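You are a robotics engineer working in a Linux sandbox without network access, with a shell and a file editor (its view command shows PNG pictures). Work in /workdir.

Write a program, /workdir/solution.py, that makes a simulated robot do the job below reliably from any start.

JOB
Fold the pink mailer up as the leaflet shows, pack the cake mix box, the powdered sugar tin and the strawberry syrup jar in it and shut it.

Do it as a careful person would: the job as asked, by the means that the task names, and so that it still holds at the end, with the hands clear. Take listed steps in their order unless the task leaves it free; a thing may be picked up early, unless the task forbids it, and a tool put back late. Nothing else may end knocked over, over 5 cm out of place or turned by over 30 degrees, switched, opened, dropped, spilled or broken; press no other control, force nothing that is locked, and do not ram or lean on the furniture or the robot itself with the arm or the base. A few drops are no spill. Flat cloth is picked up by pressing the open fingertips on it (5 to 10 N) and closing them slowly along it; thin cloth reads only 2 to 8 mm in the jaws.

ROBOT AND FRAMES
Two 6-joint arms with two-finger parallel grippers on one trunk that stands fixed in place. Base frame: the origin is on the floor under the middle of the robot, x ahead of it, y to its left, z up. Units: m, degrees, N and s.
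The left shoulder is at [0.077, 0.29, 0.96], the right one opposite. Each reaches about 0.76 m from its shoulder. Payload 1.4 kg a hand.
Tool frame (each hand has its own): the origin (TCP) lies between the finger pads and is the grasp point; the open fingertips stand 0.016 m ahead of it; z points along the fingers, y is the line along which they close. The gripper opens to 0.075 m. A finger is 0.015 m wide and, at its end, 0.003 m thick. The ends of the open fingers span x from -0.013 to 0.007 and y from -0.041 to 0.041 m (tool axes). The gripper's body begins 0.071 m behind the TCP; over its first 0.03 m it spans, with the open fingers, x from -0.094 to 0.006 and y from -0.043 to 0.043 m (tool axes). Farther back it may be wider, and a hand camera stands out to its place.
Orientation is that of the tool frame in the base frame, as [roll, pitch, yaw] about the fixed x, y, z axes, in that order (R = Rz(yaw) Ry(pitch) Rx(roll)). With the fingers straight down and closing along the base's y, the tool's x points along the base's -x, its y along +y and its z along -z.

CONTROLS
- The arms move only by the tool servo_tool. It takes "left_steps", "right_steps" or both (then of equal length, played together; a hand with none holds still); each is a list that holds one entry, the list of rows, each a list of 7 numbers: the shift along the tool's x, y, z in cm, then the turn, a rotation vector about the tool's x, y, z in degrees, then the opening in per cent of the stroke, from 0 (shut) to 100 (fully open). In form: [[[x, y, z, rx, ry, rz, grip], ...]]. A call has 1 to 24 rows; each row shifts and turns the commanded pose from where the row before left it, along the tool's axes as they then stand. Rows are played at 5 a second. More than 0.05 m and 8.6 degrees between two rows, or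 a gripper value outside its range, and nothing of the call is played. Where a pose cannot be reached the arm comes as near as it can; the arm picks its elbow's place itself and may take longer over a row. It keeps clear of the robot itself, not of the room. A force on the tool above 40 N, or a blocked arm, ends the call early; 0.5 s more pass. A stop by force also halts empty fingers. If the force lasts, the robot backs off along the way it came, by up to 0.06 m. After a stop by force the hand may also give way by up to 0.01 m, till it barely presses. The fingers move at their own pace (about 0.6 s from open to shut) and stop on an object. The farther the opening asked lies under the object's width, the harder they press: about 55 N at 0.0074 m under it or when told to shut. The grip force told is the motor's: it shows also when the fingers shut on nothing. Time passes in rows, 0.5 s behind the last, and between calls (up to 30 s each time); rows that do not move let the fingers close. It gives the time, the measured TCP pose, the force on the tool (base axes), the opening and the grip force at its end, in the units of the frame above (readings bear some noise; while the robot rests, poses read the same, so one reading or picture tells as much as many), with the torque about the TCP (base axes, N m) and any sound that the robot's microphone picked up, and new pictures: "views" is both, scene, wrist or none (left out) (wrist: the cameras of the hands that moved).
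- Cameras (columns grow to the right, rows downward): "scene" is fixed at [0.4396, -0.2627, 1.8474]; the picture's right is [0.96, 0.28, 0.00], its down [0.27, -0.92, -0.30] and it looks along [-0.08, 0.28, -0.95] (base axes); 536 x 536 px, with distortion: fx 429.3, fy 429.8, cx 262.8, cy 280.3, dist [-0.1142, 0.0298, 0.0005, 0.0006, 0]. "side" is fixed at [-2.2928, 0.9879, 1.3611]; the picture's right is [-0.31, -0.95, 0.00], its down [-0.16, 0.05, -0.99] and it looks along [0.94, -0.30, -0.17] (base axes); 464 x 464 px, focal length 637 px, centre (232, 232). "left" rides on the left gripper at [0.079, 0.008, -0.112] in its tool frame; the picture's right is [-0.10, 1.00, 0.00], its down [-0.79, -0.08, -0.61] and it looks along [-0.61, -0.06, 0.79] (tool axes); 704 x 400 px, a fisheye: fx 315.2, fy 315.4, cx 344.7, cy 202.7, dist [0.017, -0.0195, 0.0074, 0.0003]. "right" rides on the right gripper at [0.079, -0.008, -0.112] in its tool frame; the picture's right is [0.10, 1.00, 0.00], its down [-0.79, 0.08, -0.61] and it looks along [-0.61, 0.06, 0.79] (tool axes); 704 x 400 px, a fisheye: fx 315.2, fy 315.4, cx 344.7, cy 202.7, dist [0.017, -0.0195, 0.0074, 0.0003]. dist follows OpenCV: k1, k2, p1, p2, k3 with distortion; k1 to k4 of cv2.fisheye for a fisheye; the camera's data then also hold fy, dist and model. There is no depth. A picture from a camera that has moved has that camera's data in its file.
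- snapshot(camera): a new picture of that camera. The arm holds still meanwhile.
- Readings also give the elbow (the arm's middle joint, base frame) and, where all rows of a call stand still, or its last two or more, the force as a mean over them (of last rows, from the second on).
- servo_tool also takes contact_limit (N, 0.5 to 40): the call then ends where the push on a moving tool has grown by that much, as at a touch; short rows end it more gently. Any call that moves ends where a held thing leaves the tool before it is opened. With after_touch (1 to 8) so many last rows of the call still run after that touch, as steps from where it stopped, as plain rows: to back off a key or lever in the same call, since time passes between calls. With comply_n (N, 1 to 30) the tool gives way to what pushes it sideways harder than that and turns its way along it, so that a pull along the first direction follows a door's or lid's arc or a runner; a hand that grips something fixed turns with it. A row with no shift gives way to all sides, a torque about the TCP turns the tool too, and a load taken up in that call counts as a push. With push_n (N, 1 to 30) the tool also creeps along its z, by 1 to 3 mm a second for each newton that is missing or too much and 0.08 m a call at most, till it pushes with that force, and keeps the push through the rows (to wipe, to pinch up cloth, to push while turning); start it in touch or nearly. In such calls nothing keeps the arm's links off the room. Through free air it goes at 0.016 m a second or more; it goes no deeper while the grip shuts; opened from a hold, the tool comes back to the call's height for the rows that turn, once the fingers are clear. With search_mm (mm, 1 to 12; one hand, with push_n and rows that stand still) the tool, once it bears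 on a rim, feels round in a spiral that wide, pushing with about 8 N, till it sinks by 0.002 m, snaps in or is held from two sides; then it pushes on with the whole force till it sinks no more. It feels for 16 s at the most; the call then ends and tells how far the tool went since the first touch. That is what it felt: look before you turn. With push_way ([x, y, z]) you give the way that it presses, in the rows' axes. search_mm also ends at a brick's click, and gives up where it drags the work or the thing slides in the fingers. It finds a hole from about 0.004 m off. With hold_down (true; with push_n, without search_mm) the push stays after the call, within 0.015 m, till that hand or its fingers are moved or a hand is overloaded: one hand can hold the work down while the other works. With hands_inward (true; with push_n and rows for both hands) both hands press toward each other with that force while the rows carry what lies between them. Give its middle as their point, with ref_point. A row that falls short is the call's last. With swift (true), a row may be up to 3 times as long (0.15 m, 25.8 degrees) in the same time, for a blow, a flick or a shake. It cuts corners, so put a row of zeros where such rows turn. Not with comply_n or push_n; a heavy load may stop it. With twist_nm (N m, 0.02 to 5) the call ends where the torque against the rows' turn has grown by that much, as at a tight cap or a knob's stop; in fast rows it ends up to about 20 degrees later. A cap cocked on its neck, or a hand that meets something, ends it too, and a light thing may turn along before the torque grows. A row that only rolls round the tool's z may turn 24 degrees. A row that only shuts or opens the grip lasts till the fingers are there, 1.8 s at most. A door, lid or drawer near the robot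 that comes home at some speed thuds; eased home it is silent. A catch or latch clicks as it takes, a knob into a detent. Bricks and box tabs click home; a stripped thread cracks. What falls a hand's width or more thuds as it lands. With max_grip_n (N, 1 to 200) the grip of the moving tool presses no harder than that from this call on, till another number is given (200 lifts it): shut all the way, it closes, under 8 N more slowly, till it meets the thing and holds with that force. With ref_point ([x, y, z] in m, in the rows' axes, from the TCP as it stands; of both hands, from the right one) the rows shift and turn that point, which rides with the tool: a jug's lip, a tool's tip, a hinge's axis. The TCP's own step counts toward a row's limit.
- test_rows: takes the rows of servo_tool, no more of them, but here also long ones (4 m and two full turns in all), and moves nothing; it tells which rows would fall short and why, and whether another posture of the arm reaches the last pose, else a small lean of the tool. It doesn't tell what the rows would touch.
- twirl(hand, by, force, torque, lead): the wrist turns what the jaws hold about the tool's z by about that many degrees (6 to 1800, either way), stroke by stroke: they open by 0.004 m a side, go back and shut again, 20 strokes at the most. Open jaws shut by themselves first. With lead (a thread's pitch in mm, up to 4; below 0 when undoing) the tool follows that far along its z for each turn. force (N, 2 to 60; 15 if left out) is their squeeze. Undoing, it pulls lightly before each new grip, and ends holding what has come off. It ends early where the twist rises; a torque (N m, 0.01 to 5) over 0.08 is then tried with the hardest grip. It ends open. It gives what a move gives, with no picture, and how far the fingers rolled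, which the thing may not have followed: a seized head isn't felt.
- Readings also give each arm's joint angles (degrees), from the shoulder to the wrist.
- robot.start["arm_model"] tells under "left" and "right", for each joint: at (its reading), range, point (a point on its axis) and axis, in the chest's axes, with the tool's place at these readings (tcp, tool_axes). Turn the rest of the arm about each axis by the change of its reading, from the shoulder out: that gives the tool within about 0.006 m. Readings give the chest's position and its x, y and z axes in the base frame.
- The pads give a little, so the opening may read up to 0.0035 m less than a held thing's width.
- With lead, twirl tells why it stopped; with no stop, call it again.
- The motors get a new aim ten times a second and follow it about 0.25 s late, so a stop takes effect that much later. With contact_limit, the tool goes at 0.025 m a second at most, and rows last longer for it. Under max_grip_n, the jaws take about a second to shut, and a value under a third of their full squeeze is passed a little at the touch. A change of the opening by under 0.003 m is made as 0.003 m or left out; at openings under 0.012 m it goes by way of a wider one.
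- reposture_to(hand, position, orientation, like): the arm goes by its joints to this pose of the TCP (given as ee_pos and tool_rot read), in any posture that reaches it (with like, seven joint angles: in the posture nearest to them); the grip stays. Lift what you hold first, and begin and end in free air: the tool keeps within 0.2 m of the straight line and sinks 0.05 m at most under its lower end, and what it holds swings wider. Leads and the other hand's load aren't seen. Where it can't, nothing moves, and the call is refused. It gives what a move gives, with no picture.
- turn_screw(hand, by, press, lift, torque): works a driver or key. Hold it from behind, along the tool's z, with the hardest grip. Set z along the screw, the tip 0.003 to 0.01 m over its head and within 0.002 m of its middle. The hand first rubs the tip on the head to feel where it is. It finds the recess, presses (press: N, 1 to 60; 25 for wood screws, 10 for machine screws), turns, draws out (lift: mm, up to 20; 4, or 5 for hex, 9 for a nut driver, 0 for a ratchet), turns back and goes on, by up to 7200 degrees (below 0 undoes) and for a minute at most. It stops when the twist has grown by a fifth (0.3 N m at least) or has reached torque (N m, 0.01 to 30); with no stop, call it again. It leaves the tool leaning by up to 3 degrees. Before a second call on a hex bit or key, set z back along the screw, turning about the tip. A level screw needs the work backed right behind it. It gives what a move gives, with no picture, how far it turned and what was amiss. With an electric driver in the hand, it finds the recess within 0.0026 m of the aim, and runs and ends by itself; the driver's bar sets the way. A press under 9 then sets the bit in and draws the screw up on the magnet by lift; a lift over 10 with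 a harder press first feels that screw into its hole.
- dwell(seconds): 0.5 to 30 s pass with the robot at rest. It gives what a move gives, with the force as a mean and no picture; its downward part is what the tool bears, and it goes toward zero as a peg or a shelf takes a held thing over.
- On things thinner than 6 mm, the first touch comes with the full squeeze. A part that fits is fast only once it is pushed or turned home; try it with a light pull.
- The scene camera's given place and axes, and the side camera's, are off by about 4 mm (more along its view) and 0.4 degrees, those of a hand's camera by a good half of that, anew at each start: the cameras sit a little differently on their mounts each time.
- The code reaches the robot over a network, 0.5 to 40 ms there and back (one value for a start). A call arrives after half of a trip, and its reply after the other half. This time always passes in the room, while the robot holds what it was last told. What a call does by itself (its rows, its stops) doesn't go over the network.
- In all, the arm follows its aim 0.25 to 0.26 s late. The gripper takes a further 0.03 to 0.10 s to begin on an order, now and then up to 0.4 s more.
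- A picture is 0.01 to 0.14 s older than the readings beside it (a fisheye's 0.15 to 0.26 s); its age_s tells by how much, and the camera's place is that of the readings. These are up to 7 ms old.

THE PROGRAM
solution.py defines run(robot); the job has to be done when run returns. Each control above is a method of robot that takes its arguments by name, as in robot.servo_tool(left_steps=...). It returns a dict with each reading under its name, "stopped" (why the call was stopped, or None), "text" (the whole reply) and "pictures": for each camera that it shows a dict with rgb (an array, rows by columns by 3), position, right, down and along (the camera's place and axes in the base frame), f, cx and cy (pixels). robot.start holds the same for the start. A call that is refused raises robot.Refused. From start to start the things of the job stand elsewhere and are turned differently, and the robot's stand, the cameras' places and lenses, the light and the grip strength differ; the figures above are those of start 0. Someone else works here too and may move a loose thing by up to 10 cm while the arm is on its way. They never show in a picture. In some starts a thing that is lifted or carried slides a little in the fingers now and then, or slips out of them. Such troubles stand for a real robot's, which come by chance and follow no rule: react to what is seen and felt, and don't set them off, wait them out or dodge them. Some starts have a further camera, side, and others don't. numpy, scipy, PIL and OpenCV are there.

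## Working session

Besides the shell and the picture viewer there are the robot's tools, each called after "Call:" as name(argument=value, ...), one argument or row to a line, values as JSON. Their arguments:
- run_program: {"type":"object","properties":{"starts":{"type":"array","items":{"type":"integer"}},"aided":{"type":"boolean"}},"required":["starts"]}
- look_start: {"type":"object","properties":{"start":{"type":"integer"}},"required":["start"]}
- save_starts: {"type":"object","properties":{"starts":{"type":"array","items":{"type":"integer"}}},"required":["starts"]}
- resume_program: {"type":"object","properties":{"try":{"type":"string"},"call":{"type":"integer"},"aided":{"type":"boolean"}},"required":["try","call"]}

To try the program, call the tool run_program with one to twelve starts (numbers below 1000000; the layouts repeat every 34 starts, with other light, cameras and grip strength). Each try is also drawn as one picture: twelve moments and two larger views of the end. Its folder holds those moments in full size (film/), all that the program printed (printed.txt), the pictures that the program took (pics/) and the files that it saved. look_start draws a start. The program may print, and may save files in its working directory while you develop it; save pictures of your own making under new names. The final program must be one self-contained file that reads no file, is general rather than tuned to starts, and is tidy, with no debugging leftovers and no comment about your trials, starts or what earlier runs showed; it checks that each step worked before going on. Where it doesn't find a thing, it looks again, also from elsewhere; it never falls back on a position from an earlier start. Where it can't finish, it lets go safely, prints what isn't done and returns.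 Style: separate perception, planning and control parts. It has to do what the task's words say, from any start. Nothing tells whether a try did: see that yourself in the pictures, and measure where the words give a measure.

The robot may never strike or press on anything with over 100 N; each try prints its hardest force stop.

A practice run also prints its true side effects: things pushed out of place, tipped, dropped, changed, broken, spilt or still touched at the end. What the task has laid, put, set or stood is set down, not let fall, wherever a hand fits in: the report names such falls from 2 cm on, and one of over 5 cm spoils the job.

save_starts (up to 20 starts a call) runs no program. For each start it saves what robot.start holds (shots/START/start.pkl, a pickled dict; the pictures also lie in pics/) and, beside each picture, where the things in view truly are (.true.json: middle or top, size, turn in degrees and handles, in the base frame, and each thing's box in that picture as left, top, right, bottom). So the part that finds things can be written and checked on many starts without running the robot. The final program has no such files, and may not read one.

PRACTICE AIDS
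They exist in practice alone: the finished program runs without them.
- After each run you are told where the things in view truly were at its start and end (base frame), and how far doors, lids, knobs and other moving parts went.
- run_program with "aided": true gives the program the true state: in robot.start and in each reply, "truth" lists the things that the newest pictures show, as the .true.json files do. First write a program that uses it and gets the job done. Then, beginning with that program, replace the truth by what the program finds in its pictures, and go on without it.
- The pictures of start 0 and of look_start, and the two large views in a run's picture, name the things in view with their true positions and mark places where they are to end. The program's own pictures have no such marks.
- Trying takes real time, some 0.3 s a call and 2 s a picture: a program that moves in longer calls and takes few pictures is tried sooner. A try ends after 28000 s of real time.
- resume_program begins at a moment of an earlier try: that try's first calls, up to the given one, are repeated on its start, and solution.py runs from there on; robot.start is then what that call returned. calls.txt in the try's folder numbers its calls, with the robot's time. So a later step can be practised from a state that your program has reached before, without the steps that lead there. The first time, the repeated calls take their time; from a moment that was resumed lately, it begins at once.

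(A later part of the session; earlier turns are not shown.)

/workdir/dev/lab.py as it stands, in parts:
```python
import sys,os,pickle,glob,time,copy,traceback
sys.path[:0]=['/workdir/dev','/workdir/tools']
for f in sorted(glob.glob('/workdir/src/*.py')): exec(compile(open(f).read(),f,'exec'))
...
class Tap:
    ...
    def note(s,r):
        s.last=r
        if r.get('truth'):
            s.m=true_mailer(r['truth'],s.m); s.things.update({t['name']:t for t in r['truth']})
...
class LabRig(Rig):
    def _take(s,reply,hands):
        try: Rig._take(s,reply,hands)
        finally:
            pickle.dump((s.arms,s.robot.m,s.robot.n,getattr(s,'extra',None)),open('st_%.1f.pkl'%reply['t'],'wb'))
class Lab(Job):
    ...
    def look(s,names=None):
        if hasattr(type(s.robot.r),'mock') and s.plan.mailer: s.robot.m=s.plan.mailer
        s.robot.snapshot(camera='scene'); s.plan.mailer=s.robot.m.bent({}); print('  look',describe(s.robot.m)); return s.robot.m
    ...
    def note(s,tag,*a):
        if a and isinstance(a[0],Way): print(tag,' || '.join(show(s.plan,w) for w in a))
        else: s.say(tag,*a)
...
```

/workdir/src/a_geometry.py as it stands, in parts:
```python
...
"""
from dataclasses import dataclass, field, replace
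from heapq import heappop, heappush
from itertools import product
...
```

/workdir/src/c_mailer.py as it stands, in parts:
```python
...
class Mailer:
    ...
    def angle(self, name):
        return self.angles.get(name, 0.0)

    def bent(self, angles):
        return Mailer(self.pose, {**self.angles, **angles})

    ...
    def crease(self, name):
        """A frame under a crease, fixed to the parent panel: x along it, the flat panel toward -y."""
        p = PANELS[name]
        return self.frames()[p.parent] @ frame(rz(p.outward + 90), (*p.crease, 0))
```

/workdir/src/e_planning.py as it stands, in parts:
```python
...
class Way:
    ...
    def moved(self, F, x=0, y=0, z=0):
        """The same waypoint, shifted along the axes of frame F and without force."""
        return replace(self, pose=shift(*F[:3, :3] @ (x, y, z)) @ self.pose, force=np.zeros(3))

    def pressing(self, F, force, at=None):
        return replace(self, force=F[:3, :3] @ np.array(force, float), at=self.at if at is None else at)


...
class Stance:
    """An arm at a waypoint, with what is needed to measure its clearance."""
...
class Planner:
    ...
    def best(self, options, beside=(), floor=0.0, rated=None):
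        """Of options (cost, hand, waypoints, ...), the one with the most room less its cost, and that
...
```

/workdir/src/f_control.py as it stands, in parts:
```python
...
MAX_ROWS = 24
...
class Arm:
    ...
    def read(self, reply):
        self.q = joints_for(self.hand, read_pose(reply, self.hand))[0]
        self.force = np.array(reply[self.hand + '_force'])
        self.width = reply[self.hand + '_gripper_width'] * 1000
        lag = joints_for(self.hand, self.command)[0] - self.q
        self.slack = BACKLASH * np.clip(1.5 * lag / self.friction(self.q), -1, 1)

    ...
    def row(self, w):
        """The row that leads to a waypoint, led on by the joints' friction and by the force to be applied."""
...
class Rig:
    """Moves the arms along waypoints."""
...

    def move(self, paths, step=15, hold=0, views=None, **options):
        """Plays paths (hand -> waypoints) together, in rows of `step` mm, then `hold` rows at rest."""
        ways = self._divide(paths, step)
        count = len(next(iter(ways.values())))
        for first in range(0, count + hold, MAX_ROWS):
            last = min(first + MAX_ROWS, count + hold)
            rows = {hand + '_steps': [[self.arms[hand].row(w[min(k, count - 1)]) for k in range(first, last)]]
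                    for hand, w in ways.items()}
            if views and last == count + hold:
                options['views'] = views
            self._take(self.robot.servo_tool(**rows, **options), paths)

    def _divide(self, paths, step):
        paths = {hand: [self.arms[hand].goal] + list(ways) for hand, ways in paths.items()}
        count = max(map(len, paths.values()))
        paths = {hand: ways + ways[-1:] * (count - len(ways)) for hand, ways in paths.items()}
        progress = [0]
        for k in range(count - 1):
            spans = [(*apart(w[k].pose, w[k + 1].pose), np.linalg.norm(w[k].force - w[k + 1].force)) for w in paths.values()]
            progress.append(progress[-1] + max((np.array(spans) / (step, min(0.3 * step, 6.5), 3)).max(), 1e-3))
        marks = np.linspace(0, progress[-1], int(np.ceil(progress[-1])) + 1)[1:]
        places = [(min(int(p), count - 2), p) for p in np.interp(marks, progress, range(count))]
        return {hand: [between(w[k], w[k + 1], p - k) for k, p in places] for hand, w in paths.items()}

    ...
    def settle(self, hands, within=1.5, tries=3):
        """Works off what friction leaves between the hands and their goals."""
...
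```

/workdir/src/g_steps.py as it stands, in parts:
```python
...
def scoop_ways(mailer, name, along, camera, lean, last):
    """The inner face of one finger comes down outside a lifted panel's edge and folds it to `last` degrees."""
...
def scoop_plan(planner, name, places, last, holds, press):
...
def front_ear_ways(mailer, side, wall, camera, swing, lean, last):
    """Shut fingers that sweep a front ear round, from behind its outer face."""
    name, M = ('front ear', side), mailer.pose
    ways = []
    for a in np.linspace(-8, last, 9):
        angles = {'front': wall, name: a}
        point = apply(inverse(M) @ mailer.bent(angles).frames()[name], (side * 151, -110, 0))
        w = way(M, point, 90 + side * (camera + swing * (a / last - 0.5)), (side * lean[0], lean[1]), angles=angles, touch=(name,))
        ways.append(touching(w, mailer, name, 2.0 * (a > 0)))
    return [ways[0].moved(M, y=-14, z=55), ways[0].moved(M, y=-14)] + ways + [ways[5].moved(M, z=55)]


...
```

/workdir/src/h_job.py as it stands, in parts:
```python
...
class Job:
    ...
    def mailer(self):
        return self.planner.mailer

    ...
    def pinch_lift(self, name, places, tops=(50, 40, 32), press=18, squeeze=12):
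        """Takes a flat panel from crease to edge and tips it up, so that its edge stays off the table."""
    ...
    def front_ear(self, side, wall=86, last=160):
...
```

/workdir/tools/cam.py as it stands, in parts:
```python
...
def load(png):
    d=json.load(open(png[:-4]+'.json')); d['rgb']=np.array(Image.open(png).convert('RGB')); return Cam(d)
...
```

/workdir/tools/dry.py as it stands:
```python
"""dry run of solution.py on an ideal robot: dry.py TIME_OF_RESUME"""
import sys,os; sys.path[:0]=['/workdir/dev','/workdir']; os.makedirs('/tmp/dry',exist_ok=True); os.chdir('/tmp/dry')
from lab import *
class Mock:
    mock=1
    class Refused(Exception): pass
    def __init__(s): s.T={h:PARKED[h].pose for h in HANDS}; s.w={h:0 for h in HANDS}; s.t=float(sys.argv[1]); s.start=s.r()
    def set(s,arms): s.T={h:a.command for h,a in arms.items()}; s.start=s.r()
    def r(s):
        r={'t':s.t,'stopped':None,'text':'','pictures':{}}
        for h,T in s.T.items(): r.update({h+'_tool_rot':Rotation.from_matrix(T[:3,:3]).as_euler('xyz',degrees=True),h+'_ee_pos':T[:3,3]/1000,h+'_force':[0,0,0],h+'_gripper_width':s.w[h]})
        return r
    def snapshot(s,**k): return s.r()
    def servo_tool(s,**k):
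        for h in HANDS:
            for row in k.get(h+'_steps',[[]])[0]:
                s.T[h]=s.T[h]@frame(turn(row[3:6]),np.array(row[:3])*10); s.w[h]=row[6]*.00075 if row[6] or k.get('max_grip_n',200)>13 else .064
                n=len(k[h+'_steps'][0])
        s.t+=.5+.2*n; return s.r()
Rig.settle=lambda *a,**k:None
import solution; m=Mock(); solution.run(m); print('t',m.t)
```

Call:
resume_program(
  try="030_start16",
  call=165,
  aided=true,
)

```text
start 16: the program ran to its end; ended at 320 s after 21 calls; force stops 0; side effects: kit box left back ear is still touched; kit box right side is still touched; kit box right inner is still touched; picture: runs/033_start16/film.png
truly, at the start (base frame, m): pink mailer middle [0.349, 0.125, 0.741], turned -63.0 degrees; cake mix box middle [0.541, -0.138, 0.766], turned 56.0 degrees; pink mailer inside top [0.353, 0.127, 0.743], turned -63.0 degrees; powdered sugar tin middle [0.604, -0.204, 0.766], turned 41.0 degrees; strawberry syrup jar middle [0.688, -0.231, 0.773], turned 53.0 degrees; pink mailer front wall middle [0.258, 0.078, 0.741], turned to 0.0 degrees (shut 90.0, open 0.0); pink mailer left outer wall middle [0.283, 0.254, 0.741], turned to 0.0 degrees (shut 90.0, open 0.0); pink mailer left front ear middle [0.197, 0.199, 0.741], turned to -0.0 degrees (shut 90.0, open 0.0); pink mailer back wall middle [0.441, 0.172, 0.741], turned to -0.0 degrees (shut 90.0, open 0.0); pink mailer right front ear middle [0.321, -0.042, 0.741], turned to -0.0 degrees (shut 90.0, open 0.0); pink mailer right outer wall middle [0.416, -0.004, 0.741], turned to 0.0 degrees (shut 90.0, open 0.0); pink mailer left wall top middle [0.265, 0.289, 0.741], turned to 0.0 degrees (shut 90.0, open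 0.0); pink mailer left back ear middle [0.378, 0.292, 0.741], turned to 0.0 degrees (shut 90.0, open 0.0); pink mailer right wall top middle [0.434, -0.039, 0.741], turned to 0.0 degrees (shut 90.0, open 0.0); pink mailer right back ear middle [0.502, 0.052, 0.741], turned to 0.0 degrees (shut 90.0, open 0.0); pink mailer left inner wall middle [0.247, 0.324, 0.741], turned to 0.0 degrees (shut 90.0, open 0.0)
truly, at the end (base frame, m): pink mailer middle [0.404, 0.12, 0.741], turned -76.0 degrees; cake mix box middle [0.554, -0.152, 0.766], turned 55.0 degrees; pink mailer inside top [0.407, 0.121, 0.743], turned -76.0 degrees; powdered sugar tin middle [0.616, -0.219, 0.766], turned 40.0 degrees; strawberry syrup jar middle [0.7, -0.246, 0.773], turned 53.0 degrees; pink mailer left back ear middle [0.419, 0.232, 0.781], turned to 89.1 degrees (shut 90.0, open 0.0); pink mailer right wall top middle [0.429, 0.016, 0.817], turned to 33.2 degrees (shut 90.0, open 0.0); pink mailer right inner wall middle [0.424, 0.037, 0.79], turned to 113.5 degrees (shut 90.0, open 0.0); pink mailer right front ear middle [0.385, 0.007, 0.782], turned to 89.5 degrees (shut 90.0, open 0.0); pink mailer right outer wall middle [0.429, 0.014, 0.778], turned to 89.6 degrees (shut 90.0, open 0.0); pink mailer right back ear middle [0.469, 0.028, 0.781], turned to 90.2 degrees (shut 90.0, open 0.0); pink mailer left outer wall middle [0.369, 0.261, 0.742], turned to 0.0 degrees (shut 90.0, open 0.0); pink mailer left front ear middle [0.336, 0.21, 0.782], turned to 91.8 degrees (shut 90.0, open 0.0); pink mailer left wall top middle [0.36, 0.299, 0.742], turned to -0.3 degrees (shut 90.0, open 0.0); pink mailer left lid wing middle [0.459, 0.261, 0.879], turned to 0.1 degrees (shut 90.0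, open 0.0); pink mailer front wall middle [0.332, 0.102, 0.777], turned to 78.1 degrees (shut 90.0, open 0.0)
truly, parts that move: pink mailer front wall turns from 90 (shut) to 0 (open) degrees: 0 at the start, 0 to 78.1 on the way, 78.1 at the end; pink mailer left outer wall turns from 90 (shut) to 0 (open) degrees: 0 at the start, 0 to 0.1 on the way, 0 at the end; pink mailer left front ear turns from 90 (shut) to 0 (open) degrees: -0 at the start, -0 to 91.8 on the way, 91.8 at the end; pink mailer back wall turns from 90 (shut) to 0 (open) degrees: -0 at the start, -0 to 81.6 on the way, 81.6 at the end; pink mailer right front ear turns from 90 (shut) to 0 (open) degrees: -0 at the start, -0 to 94.5 on the way, 89.5 at the end; pink mailer right outer wall turns from 90 (shut) to 0 (open) degrees: 0 at the start, 0 to 90.9 on the way, 89.6 at the end; pink mailer left wall top turns from 90 (shut) to 0 (open) degrees: 0 at the start, -0.3 to 0 on the way, -0.3 at the end; pink mailer left back ear turns from 90 (shut) to 0 (open) degrees: 0 at the start, 0 to 89.2 on the way, 89.1 at the end
```

```bash
cd /workdir && tools/log | cut -c1-260
```

```text
resume 294.0 /st_294.0.pkl
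  look M(403,119,-77.6) fr=77 l.frea=92 ba=81 r.frea=91 l.baea=89 r.baea=90 l.in=20 r.in=11
  look M(403,119,-77.2) fr=77 l.frea=92 ba=81 r.frea=91 l.baea=89 r.baea=90 l.in=20 r.in=11
roll 1 1.00 [258 -12   3] cam-96 lean[ 35 -18] || [100 -12  25] cam-90 lean[  0 -18]
304.8 c152 roll  R[251.7 -14.8  25.7] e[-0.5 -2.8  1.1] F[ 1.6  0.2 -0.7] w0.0 L[-88.6  16.5   0.1] e[ 1.1 -3.7  0.1] F[0.3 0.1 8.4] w2.0 | M(404,119,-76.6) fr=77 l.frea=92 ba=82 r.frea=91 r.ou=5 l.baea=89 r.ri=4 r.baea=90 l.in=20 r.in=15
307.8 c153 roll  R[195.5 -12.3 103.2] e[-2.8 -0.3  0.4] F[ 0.9 -1.  -1.3] w9.6 L[-88.7  16.4  -0. ] e[ 1.1 -3.9 -0. ] F[0.6 1.6 8.5] w2.0 | M(404,119,-76.4) fr=77 l.frea=92 ba=82 r.frea=91 r.ou=34 l.baea=89 r.ri=12 r.baea=90 l.in=20 r.in=25
310.3 c154 roll  R[112.8 -12.9 134.5] e[-6.1 -0.9  4.3] F[ 1.5 -1.7  0.8] w68.0 L[-88.7  16.4  -0.1] e[ 1.1 -3.8 -0.1] F[0.7 1.6 8. ] w2.0 | M(403,120,-76.7) fr=77 l.frea=92 ba=82 r.frea=91 r.ou=76 l.baea=89 r.ri=8 r.baea=90 l.in=20 r.in=21
312.5 c155 roll  R[ 62.7 -13.3 114.5] e[-2.9 -1.3 -1.1] F[ 2.2 -2.4  1.9] w68.0 L[-88.7  16.3  -0.1] e[ 1.1 -3.9 -0.1] F[2.  1.8 7.1] w2.0 | M(403,120,-76.7) fr=77 l.frea=92 ba=82 r.frea=93 r.ou=91 l.baea=89 r.ri=19 r.baea=94 l.in=20 r.in=31
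314.1 c156 roll  R[ 47.2 -14.8  83.2] e[-6.2 -2.8 -0.9] F[ 0.8 -1.1  2. ] w68.4 L[-88.7  16.3  -0.1] e[ 1.1 -3.9 -0.1] F[1.3 1.7 7.5] w2.0 | M(403,120,-76.7) fr=77 l.frea=92 ba=82 r.frea=94 r.ou=91 l.baea=89 r.ri=40 r.baea=94 l.in=20 r.in=46
315.7 c157 roll  R[ 50.2 -14.   64. ] e[-5.2 -2.  -4.2] F[-0.2  0.7  2.8] w65.2 L[-88.7  16.2  -0.1] e[ 1.1 -4.  -0.1] F[0.7 3.1 7.3] w2.0 | M(403,120,-76.7) fr=77 l.frea=92 ba=82 r.frea=92 r.ou=89 l.baea=89 r.ri=50 r.baea=90 l.in=20 r.in=59
317.1 c158 roll  R[ 61.6 -14.4  49.7] e[-4.7 -2.4  6.1] F[ 0.  -1.1  7.3] w51.6 L[-88.6  16.2  -0.2] e[ 1.1 -4.  -0.2] F[-0.1  1.5  6.8] w2.0 | M(403,120,-76.6) fr=77 l.frea=92 ba=82 r.frea=89 r.ou=88 l.baea=89 r.ri=41 r.baea=90 l.in=20 r.in=88
318.2 c159 roll  R[ 78.2 -13.3  47.4] e[-9.4 -1.3 19.5] F[-0.5 -2.3 15.7] w30.4 L[-88.9  16.2  -0.3] e[ 0.9 -4.1 -0.3] F[0.5 1.7 7. ] w2.0 | M(404,120,-76.4) fr=77 l.frea=92 ba=82 r.frea=89 r.ou=90 l.baea=89 r.ri=32 r.baea=90 l.in=20 r.in=109
319.0 c160 roll  R[ 87.9 -13.1  48.2] e[-12.5  -1.1  23.4] F[-0.3 -1.7 10.9] w26.0 L[-88.9  16.2  -0.3] e[ 0.9 -4.1 -0.3] F[-0.6  0.5 10.3] w2.0 | M(404,120,-76.4) fr=78 l.frea=92 ba=82 r.frea=90 r.ou=90 l.baea=89 r.ri=31 r.baea=90 l.in=20 r.in=114
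319.7 c161 shut  R[ 88.2 -13.   48.2] e[-12.2  -1.   23.4] F[ 0.2 -2.6 12.5] w25.2 L[-88.9  16.2  -0.3] e[ 0.9 -4.1 -0.3] F[0.  0.6 8.4] w2.0 | M(404,120,-76.4) fr=78 l.frea=92 ba=82 r.frea=90 r.ou=90 l.baea=89 r.ri=33 r.baea=90 l.in=20 r.in=114
```

```bash
cd /workdir
cat > solution.py <<'E'
import sys; sys.path.insert(0,'/workdir/dev')
from lab import *
@guarded
def run(robot):
    j=Lab(robot,'027'); name='front'
    options, value = scoop_plan(j.planner, name, (0,30,-30,60,-60), 140, [(0,30),(35,30),(-35,30),(65,30),(-65,30),(140,20),(-140,20)], 18)
    (_, hand, ways, (along,camera,lean)), (_, other, holding) = options
    E=j.mailer.crease(name); hold=holding[2]
    j.note('scoop %.2f'%value, ways[2], holding[1])
    j.go({hand: ways[0], other: holding[0]})
    j.move({hand:[ways[1]], other:[hold, hold.pressing(E,(0,0,-18))]})
    j.move({hand: ways[2:], other: [replace(hold, force=np.r_[-0.6 * w.force[:2], -18]) for w in ways[2:]]}, step=12, views='scene')
    j.note('fold',E,hand,other)
    j.move({other:[hold,holding[0]]}); j.go({other:PARKED[other]})
    for a,f in((150,8),(155,13),(160,18),(165,24),(170,30)):
        w=scoop_ways(j.mailer,name,along,camera,lean,a)[-1]
        j.move({hand:[w.pressing(E,(0,0,-f))]},step=8,hold=2,views='scene'); j.note('crush %d'%f,E,hand)
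    back=[w.moved(E) for w in ways[:1:-1]]
    j.move({hand:back+[back[-1].moved(E,y=-8,z=50)]},step=20); j.look()
E
python3 tools/dry.py 190.9
```

```text
resume 190.9 /st_190.9.pkl
  look M(392,112,-75.6) fr=76 l.baea=86 r.baea=90 l.in=20
scoop 0.73 [ 60 -84  59] cam4 lean[ 30 -12] || [ 0 30  4] cam-84 lean[-22  -4]
  look M(392,112,-75.6) fr=76 l.baea=86 r.baea=90 l.in=20
t 216.00000000000006
```

Call:
resume_program(
  try="027_start16",
  call=102,
  aided=true,
)

```text
start 16: the program ran to its end; ended at 219 s after 12 calls; force stops 0; side effects: kit box front is still touched; picture: runs/034_start16/film.png
truly, at the start (base frame, m): pink mailer middle [0.349, 0.125, 0.741], turned -63.0 degrees; cake mix box middle [0.541, -0.138, 0.766], turned 56.0 degrees; pink mailer inside top [0.353, 0.127, 0.743], turned -63.0 degrees; powdered sugar tin middle [0.604, -0.204, 0.766], turned 41.0 degrees; strawberry syrup jar middle [0.688, -0.231, 0.773], turned 53.0 degrees; pink mailer front wall middle [0.258, 0.078, 0.741], turned to 0.0 degrees (shut 90.0, open 0.0); pink mailer left outer wall middle [0.283, 0.254, 0.741], turned to 0.0 degrees (shut 90.0, open 0.0); pink mailer left front ear middle [0.197, 0.199, 0.741], turned to -0.0 degrees (shut 90.0, open 0.0); pink mailer back wall middle [0.441, 0.172, 0.741], turned to -0.0 degrees (shut 90.0, open 0.0); pink mailer right front ear middle [0.321, -0.042, 0.741], turned to -0.0 degrees (shut 90.0, open 0.0); pink mailer right outer wall middle [0.416, -0.004, 0.741], turned to 0.0 degrees (shut 90.0, open 0.0); pink mailer left wall top middle [0.265, 0.289, 0.741], turned to 0.0 degrees (shut 90.0, open 0.0); pink mailer left back ear middle [0.378, 0.292, 0.741], turned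 to 0.0 degrees (shut 90.0, open 0.0); pink mailer right wall top middle [0.434, -0.039, 0.741], turned to 0.0 degrees (shut 90.0, open 0.0); pink mailer right back ear middle [0.502, 0.052, 0.741], turned to 0.0 degrees (shut 90.0, open 0.0); pink mailer left inner wall middle [0.247, 0.324, 0.741], turned to 0.0 degrees (shut 90.0, open 0.0)
truly, at the end (base frame, m): pink mailer middle [0.404, 0.119, 0.741], turned -77.0 degrees; cake mix box middle [0.553, -0.152, 0.766], turned 55.0 degrees; pink mailer inside top [0.408, 0.12, 0.743], turned -77.0 degrees; powdered sugar tin middle [0.615, -0.218, 0.766], turned 40.0 degrees; strawberry syrup jar middle [0.7, -0.245, 0.773], turned 52.0 degrees; pink mailer right front ear middle [0.387, -0.023, 0.772], turned to -5.9 degrees (shut 90.0, open 0.0); pink mailer front wall middle [0.36, 0.109, 0.771], turned to 124.7 degrees (shut 90.0, open 0.0); pink mailer right outer wall middle [0.437, -0.022, 0.742], turned to 0.0 degrees (shut 90.0, open 0.0); pink mailer right wall top middle [0.446, -0.061, 0.742], turned to -0.1 degrees (shut 90.0, open 0.0); pink mailer right back ear middle [0.527, 0.04, 0.772], turned to 90.0 degrees (shut 90.0, open 0.0); pink mailer right inner wall middle [0.455, -0.099, 0.742], turned to 0.1 degrees (shut 90.0, open 0.0); pink mailer back wall middle [0.505, 0.143, 0.741], turned to -0.0 degrees (shut 90.0, open 0.0); pink mailer left front ear middle [0.326, 0.24, 0.772], turned to -5.9 degrees (shut 90.0, open 0.0); pink mailer left back ear middle [0.479, 0.247, 0.772], turned to 86.0 degrees (shut 90.0, open 0.0); pink mailer left outer wall middle [0.371, 0.261, 0.742], turned to 0.0 degrees (shut 90.0, open 0.0); pink mailer right lid wing middle [0.632, 0.045, 0.742],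 turned to 0.1 degrees (shut 90.0, open 0.0)
truly, parts that move: pink mailer front wall turns from 90 (shut) to 0 (open) degrees: 0 at the start, 0 to 145.5 on the way, 124.7 at the end; pink mailer left outer wall turns from 90 (shut) to 0 (open) degrees: 0 at the start, 0 to 0 on the way, 0 at the end; pink mailer left front ear turns from 90 (shut) to 0 (open) degrees: -0 at the start, -19.3 to -0 on the way, -5.9 at the end; pink mailer back wall turns from 90 (shut) to 0 (open) degrees: -0 at the start, -0 to -0 on the way, -0 at the end; pink mailer right front ear turns from 90 (shut) to 0 (open) degrees: -0 at the start, -19.3 to -0 on the way, -5.9 at the end; pink mailer right outer wall turns from 90 (shut) to 0 (open) degrees: 0 at the start, 0 to 0 on the way, 0 at the end; pink mailer left wall top turns from 90 (shut) to 0 (open) degrees: 0 at the start, -0.3 to 0 on the way, -0.3 at the end; pink mailer left back ear turns from 90 (shut) to 0 (open) degrees: 0 at the start, 0 to 86.2 on the way, 86 at the end
```

```bash
cd /workdir && tools/log | cut -c1-260
```

```text
resume 190.9 /st_190.9.pkl
  look M(392,112,-75.6) fr=76 l.baea=86 r.baea=90 l.in=20
scoop 0.73 [ 60 -84  59] cam4 lean[ 30 -12] || [ 0 30  4] cam-84 lean[-22  -4]
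203.8 c95 fold  R[61.3 46.5 43.8] e[1.3 3.  3.8] F[ 0.9 -5.6  5.7] w24.8 L[-5.6 85.1 -1.1] e[ -5.6 -11.4  -5.6] F[-0.9  3.3 17.6] w0.0 | M(392,112,-75.6) fr=137 l.frea=-4 r.frea=-4 l.baea=86 r.baea=90 l.in=20
210.9 c98 crush 8  R[60.3 41.9 31.1] e[ 0.3 -7.6 -0.7] F[-0.8 -1.5  6.5] w24.0 | M(404,119,-76.9) fr=137 l.frea=-4 r.frea=-4 l.baea=86 r.baea=90 l.in=20
212.2 c99 crush 13  R[60.6 43.1 28.6] e[ 0.6 -8.8  1.3] F[-0.4 -0.8 13.9] w24.0 | M(404,119,-76.9) fr=138 l.frea=-5 r.frea=-5 l.baea=86 r.baea=90 l.in=20
213.6 c100 crush 18  R[60.7 44.  26.3] e[ 0.7 -9.9  3.5] F[-0.1 -1.6 18.7] w24.4 | M(404,119,-76.9) fr=141 l.frea=-8 r.frea=-8 l.baea=86 r.baea=90 l.in=20
214.9 c101 crush 24  R[61.  44.5 22.6] e[  1.  -11.1   4.6] F[-1.2 -0.7 26.5] w24.8 | M(404,119,-76.9) fr=143 l.frea=-14 r.frea=-14 l.baea=86 r.baea=90 l.in=20
216.4 c102 crush 30  R[62.5 41.4 14.4] e[  2.5 -15.4   1.4] F[-0.4 -0.8 31.5] w25.2 | M(404,119,-76.9) fr=146 l.frea=-19 r.frea=-19 l.baea=86 r.baea=90 l.in=20
!! 218.9 stopped in row 10 (right hand): the held thing left the tool; the commanded pose is now the measured one []
tion.py", line 19, in run
    j.move({hand:back+[back[-1].moved(E,y=-8,z=50)]},step=20); j.look()
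    ~~~~~~^^^^^^^^^^^^^^^^^^^^^^^^^^^^^^^^^^^^^^^^^^^^^^^^^^^
  File "/workdir/src/f_control.py", line 128, in move
    self._take(self.robot.servo_tool(**rows, **options), paths)
    ~~~~~~~~~~^^^^^^^^^^^^^^^^^^^^^^^^^^^^^^^^^^^^^^^^^^^^^^^^^
  File "/workdir/dev/lab.py", line 40, in _take
    try: Rig._take(s,reply,hands)
         ~~~~~~~~~^^^^^^^^^^^^^^^
  File "/workdir/src/f_control.py", line 149, in _take
    raise Stopped(reply['stopped'] or 'a pose could not be reached')
lab.Stopped: stopped in row 10 (right hand): the held thing left the tool; the commanded pose is now the measured one
```

```bash
cd /workdir
grep -n " 212.2" runs/034*/calls.txt; cat > solution.py <<'E'
import sys; sys.path.insert(0,'/workdir/dev')
from lab import *
@guarded
def run(robot):
    j=Lab(robot,'034'); name='front'; E=j.mailer.crease(name); R=j.arms['right']
    def at(a,along,cam,lean,r=67): return way(E,(along,-r*cos(a)-1.5*sin(a),1.5+r*sin(a)-1.5*cos(a)),cam,(lean,0),angles={name:a},touch=(name,))
    opts=[(0.004*abs(l),'left',[at(138,x,c,l).moved(E,z=40),at(138,x,c,l),at(160,x,c,l).pressing(E,(0,0,-30))],(x,c,l)) for x in(-40,-60) for c in(0,180,-90,90,-135) for l in(0,-15,-25)]
    o,v=j.planner.best(opts,[Stance(R,R.goal)]); print(v,o[3])
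    j.go({'left':o[2][0]}); j.move({'left':[o[2][1].moved(E,z=8)]}); j.rig.settle(['left'])
    for a,f,g in((140,10,13),(145,20,13),(150,30,13),(155,30,22),(160,30,30)):
        w=scoop_ways(j.mailer,name,60,0,30,a)[-1]
        j.move({'left':[at(a,*o[3]).pressing(E,(0,0,-f))],'right':[w.pressing(E,(0,0,-g))]},step=8,hold=2,views='scene'); j.note('crush %d'%f,E,'left','right')
    j.move({'left':[at(140,*o[3]),o[2][0]],'right':[scoop_ways(j.mailer,name,60,0,30,137)[-1]]}); j.go({'left':PARKED['left']})
    ways=scoop_ways(j.mailer.bent({name:75}),name,60,0,30,137)
    back=[replace(w.moved(E),width=45) for w in ways[:1:-1]]
    j.move({'right':back+[back[-1].moved(E,y=-8,z=50)]},step=20); j.look()
E
python3 tools/dry.py 212.2
```

```text
110:110 212.2 s servo_tool
resume 212.2 /st_212.2.pkl
  look M(404,119,-76.9) fr=138 l.frea=-5 r.frea=-5 l.baea=86 r.baea=90 l.in=20
1.0 (-60, -90, 0)
  look M(404,119,-76.9) fr=138 l.frea=-5 r.frea=-5 l.baea=86 r.baea=90 l.in=20
t 230.39999999999992
```

Call:
resume_program(
  try="034_start16",
  call=110,
  aided=true,
)

```text
start 16: the program ran to its end; ended at 229 s after 12 calls; force stops 0; side effects: kit box front is still touched; picture: runs/035_start16/film.png
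truly, at the start (base frame, m): pink mailer middle [0.349, 0.125, 0.741], turned -63.0 degrees; cake mix box middle [0.541, -0.138, 0.766], turned 56.0 degrees; pink mailer inside top [0.353, 0.127, 0.743], turned -63.0 degrees; powdered sugar tin middle [0.604, -0.204, 0.766], turned 41.0 degrees; strawberry syrup jar middle [0.688, -0.231, 0.773], turned 53.0 degrees; pink mailer front wall middle [0.258, 0.078, 0.741], turned to 0.0 degrees (shut 90.0, open 0.0); pink mailer left outer wall middle [0.283, 0.254, 0.741], turned to 0.0 degrees (shut 90.0, open 0.0); pink mailer left front ear middle [0.197, 0.199, 0.741], turned to -0.0 degrees (shut 90.0, open 0.0); pink mailer back wall middle [0.441, 0.172, 0.741], turned to -0.0 degrees (shut 90.0, open 0.0); pink mailer right front ear middle [0.321, -0.042, 0.741], turned to -0.0 degrees (shut 90.0, open 0.0); pink mailer right outer wall middle [0.416, -0.004, 0.741], turned to 0.0 degrees (shut 90.0, open 0.0); pink mailer left wall top middle [0.265, 0.289, 0.741], turned to 0.0 degrees (shut 90.0, open 0.0); pink mailer left back ear middle [0.378, 0.292, 0.741], turned to 0.0 degrees (shut 90.0, open 0.0); pink mailer right wall top middle [0.434, -0.039, 0.741], turned to 0.0 degrees (shut 90.0, open 0.0); pink mailer right back ear middle [0.502, 0.052, 0.741], turned to 0.0 degrees (shut 90.0, open 0.0); pink mailer left inner wall middle [0.247, 0.324, 0.741], turned to 0.0 degrees (shut 90.0, open 0.0)
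truly, at the end (base frame, m): pink mailer middle [0.403, 0.119, 0.741], turned -77.0 degrees; cake mix box middle [0.553, -0.152, 0.766], turned 55.0 degrees; pink mailer inside top [0.407, 0.12, 0.743], turned -77.0 degrees; powdered sugar tin middle [0.615, -0.218, 0.766], turned 40.0 degrees; strawberry syrup jar middle [0.7, -0.245, 0.773], turned 52.0 degrees; pink mailer right front ear middle [0.385, -0.017, 0.777], turned to -38.2 degrees (shut 90.0, open 0.0); pink mailer left front ear middle [0.327, 0.233, 0.777], turned to -38.2 degrees (shut 90.0, open 0.0); pink mailer front wall middle [0.367, 0.111, 0.762], turned to 145.6 degrees (shut 90.0, open 0.0); pink mailer right outer wall middle [0.436, -0.022, 0.742], turned to 0.0 degrees (shut 90.0, open 0.0); pink mailer left outer wall middle [0.37, 0.26, 0.742], turned to 0.0 degrees (shut 90.0, open 0.0); pink mailer right wall top middle [0.445, -0.061, 0.742], turned to -0.1 degrees (shut 90.0, open 0.0); pink mailer right back ear middle [0.526, 0.039, 0.772], turned to 90.0 degrees (shut 90.0, open 0.0); pink mailer left back ear middle [0.478, 0.246, 0.772], turned to 86.0 degrees (shut 90.0, open 0.0); pink mailer left wall top middle [0.362, 0.299, 0.742], turned to -0.3 degrees (shut 90.0, open 0.0); pink mailer back wall middle [0.504, 0.142, 0.741], turned to 0.0 degrees (shut 90.0, open 0.0); pink mailer right inner wall middle [0.453, -0.1, 0.742], turned to 0.1 degrees (shut 90.0, open 0.0)
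truly, parts that move: pink mailer front wall turns from 90 (shut) to 0 (open) degrees: 0 at the start, 0 to 163 on the way, 145.6 at the end; pink mailer left outer wall turns from 90 (shut) to 0 (open) degrees: 0 at the start, 0 to 0 on the way, 0 at the end; pink mailer left front ear turns from 90 (shut) to 0 (open) degrees: -0 at the start, -75.2 to -0 on the way, -38.2 at the end; pink mailer back wall turns from 90 (shut) to 0 (open) degrees: -0 at the start, -0 to -0 on the way, 0 at the end; pink mailer right front ear turns from 90 (shut) to 0 (open) degrees: -0 at the start, -75.2 to -0 on the way, -38.2 at the end; pink mailer right outer wall turns from 90 (shut) to 0 (open) degrees: 0 at the start, 0 to 0 on the way, 0 at the end; pink mailer left wall top turns from 90 (shut) to 0 (open) degrees: 0 at the start, -0.3 to 0 on the way, -0.3 at the end; pink mailer left back ear turns from 90 (shut) to 0 (open) degrees: 0 at the start, 0 to 86.2 on the way, 86 at the end
```

```bash
cd /workdir && tools/log | cut -c1-260
```

```text
resume 212.2 /st_212.2.pkl
  look M(404,119,-76.9) fr=138 l.frea=-5 r.frea=-5 l.baea=86 r.baea=90 l.in=20
1.0 (-60, -90, 0)
219.7 c105 crush 10  L[-61.4  53.5  45.2] e[-1.4  3.1 -0.5] F[ 0.7  0.4 11.6] w0.0 R[64.8 34.9 28.8] e[  4.8  -8.6 -11.2] F[-1.2  3.1 10.2] w25.2 | M(404,119,-76.9) fr=142 l.frea=-10 r.frea=-10 l.baea=86 r.baea=90 l.in=20
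221.9 c106 crush 20  L[-61.8  57.1  40.1] e[-1.8  3.  -1. ] F[-1.2 -0.7 17.2] w0.0 R[64.8 36.  25.1] e[  4.8 -10.6 -10.9] F[-1.1  1.7  8.4] w26.0 | M(404,119,-76.9) fr=146 l.frea=-20 r.frea=-20 l.baea=86 r.baea=90 l.in=20
223.7 c107 crush 30  L[-62.4  60.   34.7] e[-2.4  2.7 -1.6] F[ 1.4 -1.6 27.2] w0.0 R[65.2 38.8 22.3] e[  5.2 -10.7  -9.5] F[-0.8  1.5  8.7] w26.8 | M(404,119,-76.9) fr=150 l.frea=-29 r.frea=-29 l.baea=86 r.baea=90 l.in=20
225.2 c108 crush 30  L[-62.5  62.7  29.8] e[-2.5  2.6 -1.4] F[ 0.6 -1.8 28.6] w0.0 R[65.2 38.6 17.3] e[  5.2 -13.3 -10.1] F[-1.4  2.6 18. ] w27.6 | M(404,119,-76.9) fr=154 l.frea=-44 r.frea=-44 l.baea=86 r.baea=90 l.in=20
226.8 c109 crush 30  L[-62.2  66.8  19.9] e[-2.2  4.3 -5.9] F[-0.2 -1.1 25.3] w0.0 R[66.4 38.2  7.9] e[  6.4 -15.7 -14.8] F[-1.7  4.3 26.6] w28.8 | M(404,119,-76.9) fr=163 l.frea=-75 r.frea=-75 l.baea=86 r.baea=90 l.in=20
!! 229.4 stopped in row 10 (right hand): the held thing left the tool; the commanded pose is now the measured one []
mailer,name,60,0,30,137)[-1]]}); j.go({'left':PARKED['left']})
    ~~~~~~^^^^^^^^^^^^^^^^^^^^^^^^^^^^^^^^^^^^^^^^^^^^^^^^^^^^^^^^^^^^^^^^^^^^^^^^^^^^^^^^^^^^^^
  File "/workdir/src/f_control.py", line 128, in move
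    self._take(self.robot.servo_tool(**rows, **options), paths)
    ~~~~~~~~~~^^^^^^^^^^^^^^^^^^^^^^^^^^^^^^^^^^^^^^^^^^^^^^^^^
  File "/workdir/dev/lab.py", line 40, in _take
    try: Rig._take(s,reply,hands)
         ~~~~~~~~~^^^^^^^^^^^^^^^
  File "/workdir/src/f_control.py", line 149, in _take
    raise Stopped(reply['stopped'] or 'a pose could not be reached')
lab.Stopped: stopped in row 10 (right hand): the held thing left the tool; the commanded pose is now the measured one
```

```bash
cd /workdir
grep -n " 225.2\| 226.8" runs/035*/calls.txt
python3 - <<'E'
p='src/f_control.py'; s=open(p).read()
a=s.index('    def move(self, paths'); b=s.index('    def _divide')
s=s[:a]+'''    def move(self, paths, step=15, hold=0, views=None, carrying=False, **options):
        """Plays paths (hand -> waypoints) together, in rows of `step` mm, then `hold` rows at rest."""
        ways = {hand: w + w[-1:] * hold for hand, w in self._divide(paths, step).items()}
        first, count = 0, len(next(iter(ways.values())))
        while first < count:
            last = min(first + MAX_ROWS, count)
            rows = {hand + '_steps': [[self.arms[hand].row(w) for w in path[first:last]]] for hand, path in ways.items()}
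            if views and last == count:
                options['views'] = views
            try:
                self._take(self.robot.servo_tool(**rows, **options), paths)
                first = last
            except Stopped as stop:
                # Card that springs off a finger is told like a lost load.
                let_go = re.search(r'row (\\d+).*left the tool', str(stop))
                if carrying or not let_go:
                    raise
                first += max(int(let_go[1]) - 1, 0)

'''+s[b:]
open(p,'w').write(s)
p='src/a_geometry.py'; s=open(p).read()
s=s.replace('"""\nfrom dataclasses','"""\nimport re\nfrom dataclasses')
open(p,'w').write(s)
p='src/g_steps.py'; s=open(p).read()
s=s.replace("for a in np.linspace(-8, last, 9):","for a in np.linspace(mailer.angle(name) - 8, last, 9):").replace("2.0 * (a > 0)","2.0 * (a > mailer.angle(name))")
open(p,'w').write(s)
p='dev/lab.py'; s=open(p).read()
s=s.replace("""        try: Rig._take(s,reply,hands)
""","""        if reply['stopped']: print('   forces at stop',{h:np.array(reply[h+'_force']) for h in HANDS}, reply['text'][:300])
        try: Rig._take(s,reply,hands)
""")
open(p,'w').write(s)
E
cat > solution.py <<'E'
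import sys; sys.path.insert(0,'/workdir/dev')
from lab import *
@guarded
def run(robot):
    j=Lab(robot,'035'); name='front'; E=j.mailer.crease(name); L=j.arms['left'].goal
    j.move({'left':[L.moved(E,y=-6,z=12),L.moved(E,y=-6,z=60)],'right':[scoop_ways(j.mailer,name,60,0,30,137)[-1]]}); j.go({'left':PARKED['left']})
    ways=scoop_ways(j.mailer.bent({name:75}),name,60,0,30,137)
    back=[replace(w.moved(E),width=45) for w in ways[:1:-1]]
    j.move({'right':back+[back[-1].moved(E,y=-8,z=50)]},step=20); j.look()
    j.plan.mailer=j.mailer.bent({'front':84})
    j.pinch_lift(('inner',1),(-30,),tops=(44,38,32)); j.look()
    for s in SIDES: j.plan.mailer=j.mailer.bent({'front':84}); j.front_ear(s); j.look()
E
python3 tools/dry.py 225.2
```

```text
120:120 225.2 s servo_tool
121:121 226.8 s servo_tool
resume 225.2 /st_225.2.pkl
  look M(404,119,-76.9) fr=154 l.frea=-44 r.frea=-44 l.baea=86 r.baea=90 l.in=20
  look M(404,119,-76.9) fr=154 l.frea=-44 r.frea=-44 l.baea=86 r.baea=90 l.in=20
pinch ('inner', 1) 0.90 top 38 [191 -30   3] cam-90 lean[2 0]
  look M(404,119,-76.9) fr=84 l.frea=-44 r.frea=-44 l.baea=86 r.baea=90 l.in=20
front ear 1 0.79 [ 101 -131   41] cam-90 lean[15  0] || [ 65 -46  47] cam-90 lean[15  0] || [-45 -70  45] cam179 lean[-15  -4]
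  look M(404,119,-76.9) fr=84 l.frea=-44 r.frea=87 l.baea=86 r.baea=90 l.in=20
front ear -1 0.79 [-101 -131   41] cam-90 lean[-15   0] || [-65 -46  47] cam-90 lean[-15   0] || [ 45 -70  45] cam1 lean[15 -4]
  look M(404,119,-76.9) fr=84 l.frea=87 r.frea=87 l.baea=86 r.baea=90 l.in=20
t 279.0999999999999
```

Call:
resume_program(
  try="035_start16",
  call=120,
  aided=true,
)

```text
start 16: the program ran to its end; ended at 304 s after 44 calls; force stops 0; side effects: none; picture: runs/036_start16/film.png
truly, at the start (base frame, m): pink mailer middle [0.349, 0.125, 0.741], turned -63.0 degrees; cake mix box middle [0.541, -0.138, 0.766], turned 56.0 degrees; pink mailer inside top [0.353, 0.127, 0.743], turned -63.0 degrees; powdered sugar tin middle [0.604, -0.204, 0.766], turned 41.0 degrees; strawberry syrup jar middle [0.688, -0.231, 0.773], turned 53.0 degrees; pink mailer front wall middle [0.258, 0.078, 0.741], turned to 0.0 degrees (shut 90.0, open 0.0); pink mailer left outer wall middle [0.283, 0.254, 0.741], turned to 0.0 degrees (shut 90.0, open 0.0); pink mailer left front ear middle [0.197, 0.199, 0.741], turned to -0.0 degrees (shut 90.0, open 0.0); pink mailer back wall middle [0.441, 0.172, 0.741], turned to -0.0 degrees (shut 90.0, open 0.0); pink mailer right front ear middle [0.321, -0.042, 0.741], turned to -0.0 degrees (shut 90.0, open 0.0); pink mailer right outer wall middle [0.416, -0.004, 0.741], turned to 0.0 degrees (shut 90.0, open 0.0); pink mailer left wall top middle [0.265, 0.289, 0.741], turned to 0.0 degrees (shut 90.0, open 0.0); pink mailer left back ear middle [0.378, 0.292, 0.741], turned to 0.0 degrees (shut 90.0, open 0.0); pink mailer right wall top middle [0.434, -0.039, 0.741], turned to 0.0 degrees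 (shut 90.0, open 0.0); pink mailer right back ear middle [0.502, 0.052, 0.741], turned to 0.0 degrees (shut 90.0, open 0.0); pink mailer left inner wall middle [0.247, 0.324, 0.741], turned to 0.0 degrees (shut 90.0, open 0.0)
truly, at the end (base frame, m): pink mailer middle [0.415, 0.126, 0.742], turned -77.0 degrees; cake mix box middle [0.554, -0.152, 0.766], turned 55.0 degrees; pink mailer inside top [0.418, 0.127, 0.743], turned -77.0 degrees; powdered sugar tin middle [0.616, -0.219, 0.766], turned 40.0 degrees; strawberry syrup jar middle [0.7, -0.246, 0.773], turned 52.0 degrees; pink mailer left front ear middle [0.353, 0.221, 0.779], turned to 87.3 degrees (shut 90.0, open 0.0); pink mailer front wall middle [0.347, 0.111, 0.778], turned to 86.0 degrees (shut 90.0, open 0.0); pink mailer right front ear middle [0.399, 0.016, 0.779], turned to 91.9 degrees (shut 90.0, open 0.0); pink mailer left outer wall middle [0.383, 0.268, 0.742], turned to 0.1 degrees (shut 90.0, open 0.0); pink mailer left wall top middle [0.374, 0.307, 0.742], turned to -0.3 degrees (shut 90.0, open 0.0); pink mailer left inner wall middle [0.366, 0.343, 0.754], turned to 20.1 degrees (shut 90.0, open 0.0); pink mailer left back ear middle [0.49, 0.253, 0.772], turned to 85.9 degrees (shut 90.0, open 0.0); pink mailer right outer wall middle [0.446, -0.015, 0.742], turned to 0.1 degrees (shut 90.0, open 0.0); pink mailer right wall top middle [0.455, -0.054, 0.742], turned to -0.0 degrees (shut 90.0, open 0.0); pink mailer right back ear middle [0.537, 0.046, 0.772], turned to 89.9 degrees (shut 90.0, open 0.0); pink mailer right inner wall middle [0.463, -0.092, 0.75], turned to 13.3 degrees (shut 90.0, open 0.0)
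truly, parts that move: pink mailer front wall turns from 90 (shut) to 0 (open) degrees: 0 at the start, 0 to 154.4 on the way, 86 at the end; pink mailer left outer wall turns from 90 (shut) to 0 (open) degrees: 0 at the start, 0 to 0.1 on the way, 0.1 at the end; pink mailer left front ear turns from 90 (shut) to 0 (open) degrees: -0 at the start, -45.1 to 165.3 on the way, 87.3 at the end; pink mailer back wall turns from 90 (shut) to 0 (open) degrees: -0 at the start, -0 to -0 on the way, -0 at the end; pink mailer right front ear turns from 90 (shut) to 0 (open) degrees: -0 at the start, -45.1 to 172 on the way, 91.9 at the end; pink mailer right outer wall turns from 90 (shut) to 0 (open) degrees: 0 at the start, 0 to 0.1 on the way, 0.1 at the end; pink mailer left wall top turns from 90 (shut) to 0 (open) degrees: 0 at the start, -0.3 to 0 on the way, -0.3 at the end; pink mailer left back ear turns from 90 (shut) to 0 (open) degrees: 0 at the start, 0 to 86 on the way, 85.9 at the end
```

```bash
cd /workdir && tools/log | cut -c1-460
```

```text
resume 225.2 /st_225.2.pkl
  look M(404,119,-76.9) fr=154 l.frea=-45 r.frea=-45 l.baea=86 r.baea=90 l.in=20
!! 228.1 stopped in row 11 (right hand): the held thing left the tool; the commanded pose is now the measured one []
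   forces at stop {'left': array([-0.2, -0.1,  0.1]), 'right': array([ 2.2,  0.8, -0.3])} t: 228.1
left_ee_pos: [0.3744, 0.1768, 0.8019]
left_tool_rot: [179.7, 0.8, -166.8]
left_force: [-0.2, -0.1, 0.1]
left_ft_torque: [-0.02, -0.04, -0.01]
left_gripper_width: 0.0
left_grip_force: 43.6
left_joint angles: [17.9, 32.6, 0.0, 104.7, 42.1, 90.7, 31.1]
left_elbow: [0.2141, 0.2499, 1.1819]
righ
  look M(409,123,-77.8) fr=89 l.frea=-26 r.frea=-26 l.baea=86 r.baea=90 l.in=20
pinch ('inner', 1) 0.90 top 38 [191 -30   3] cam-90 lean[2 0]
240.8 c117 above  R[-29.2   0.1  11.9] e[ 0.8  3.1 -0.1] F[ 3.5  1.  -0.9] w74.4 | M(409,123,-77.8) fr=89 l.frea=-26 r.frea=-26 l.baea=86 r.baea=90 l.in=20
242.9 c118 down  R[-33.7 -13.3  -5.5] e[-3.7  2.2 -8. ] F[ 1.6  0.9 18.8] w74.4 | M(409,123,-77.8) fr=89 l.frea=-26 r.frea=-26 l.baea=86 r.baea=90 l.in=20
248.5 c119 shut [-34.2  -1.8  -5.1]  R[-34.2 -12.   -5.5] e[-4.2  3.5 -8. ] F[ 1.1  0.6 18.9] w70.4 | M(408,122,-77.3) fr=89 l.frea=-26 r.frea=-26 l.baea=86 r.baea=90 l.in=20
251.4 c120 top  R[-33.3   6.3  -6.3] e[-3.3  4.4 -6.7] F[-3.  -2.5 13.1] w70.4 | M(408,122,-77.3) fr=89 l.frea=-26 r.frea=-26 l.baea=86 r.ri=3 r.baea=90 l.in=20 r.in=34
  look M(411,123,-78.1) fr=89 l.frea=-26 r.frea=-26 l.baea=86 r.baea=90 l.in=20 r.in=13
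front ear 1 0.82 [ 129 -116   42] cam-162 lean[15  0] || [ 65 -46  47] cam-90 lean[15  0] || [-45 -70  45] cam179 lean[-15  -4]
268.1 c129 clamped  R[ 129.9 -132.5   39.9] e[ 0.5 -2.9 -1.8] F[-0.2 -0.8  1.4] w0.0 L[-43.2 -65.7  48.8] e[1.8 3.8 3.9] F[0.  0.6 0.1] w2.8 | M(415,125,-77.8) fr=86 l.frea=-26 r.frea=-26 l.baea=86 r.baea=90 l.in=20 r.in=13
270.6 c130 sweep  R[123.9 -24.7  51. ] e[-7.2  6.6  3.4] F[ 1.8 -2.1  0.1] w0.0 L[-43.9 -66.4  48.2] e[1.1 3.1 3.3] F[-0.5  0.4  0.5] w2.8 | M(415,126,-76.7) fr=86 l.frea=-26 r.frea=63 l.baea=86 r.baea=90 l.in=20 r.in=13
273.8 c131 sweep  R[ 63.2 -48.9  45.4] e[-1.3 -2.6 -1.1] F[-1.3  4.1 -0.8] w0.0 L[-44.4 -67.6  48.2] e[0.6 1.9 3.3] F[-0.7 -0.3  1.1] w2.8 | M(413,126,-77.1) fr=86 l.frea=-26 r.frea=172 l.baea=86 r.baea=90 l.in=20 r.in=13
  look M(413,126,-77.1) fr=86 l.frea=-26 r.frea=92 l.baea=86 r.baea=90 l.in=20 r.in=13
front ear -1 0.82 [-131 -114   42] cam-17 lean[0 0] || [-65 -46  47] cam-90 lean[0 0] || [ 45 -70  45] cam2 lean[30 -4]
293.4 c141 clamped  L[-132.  -128.8   40.3] e[-1.4 -1.  -1.5] F[-0.1 -0.4  0.9] w0.0 R[ 43.4 -68.4  44.1] e[-1.6  1.1 -0.8] F[-0.6 -1.2  8.3] w2.4 | M(414,126,-77.0) fr=86 l.frea=-26 r.frea=92 l.baea=86 r.baea=90 l.in=20 r.in=13
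295.9 c142 sweep  L[-132.4  -29.    48. ] e[2.2 4.1 0.5] F[-1.7 -2.3  0.6] w0.0 R[ 43.4 -68.   44. ] e[-1.6  1.6 -0.9] F[-0.1 -0.5  7.3] w2.4 | M(415,126,-77.5) fr=86 l.frea=63 r.frea=92 l.baea=86 r.baea=90 l.in=20 r.in=13
299.1 c143 sweep  L[-65.7 -47.8  45.9] e[-1.1 -1.9 -0.7] F[0.4 2.5 0.2] w0.0 R[ 43.6 -67.9  44. ] e[-1.4  1.6 -0.8] F[ 1.7 -0.4  9.3] w2.4 | M(415,126,-77.5) fr=86 l.frea=165 r.frea=92 l.baea=86 r.baea=90 l.in=20 r.in=13
  look M(415,126,-77.5) fr=86 l.frea=87 r.frea=92 l.baea=86 r.baea=90 l.in=20 r.in=13
```

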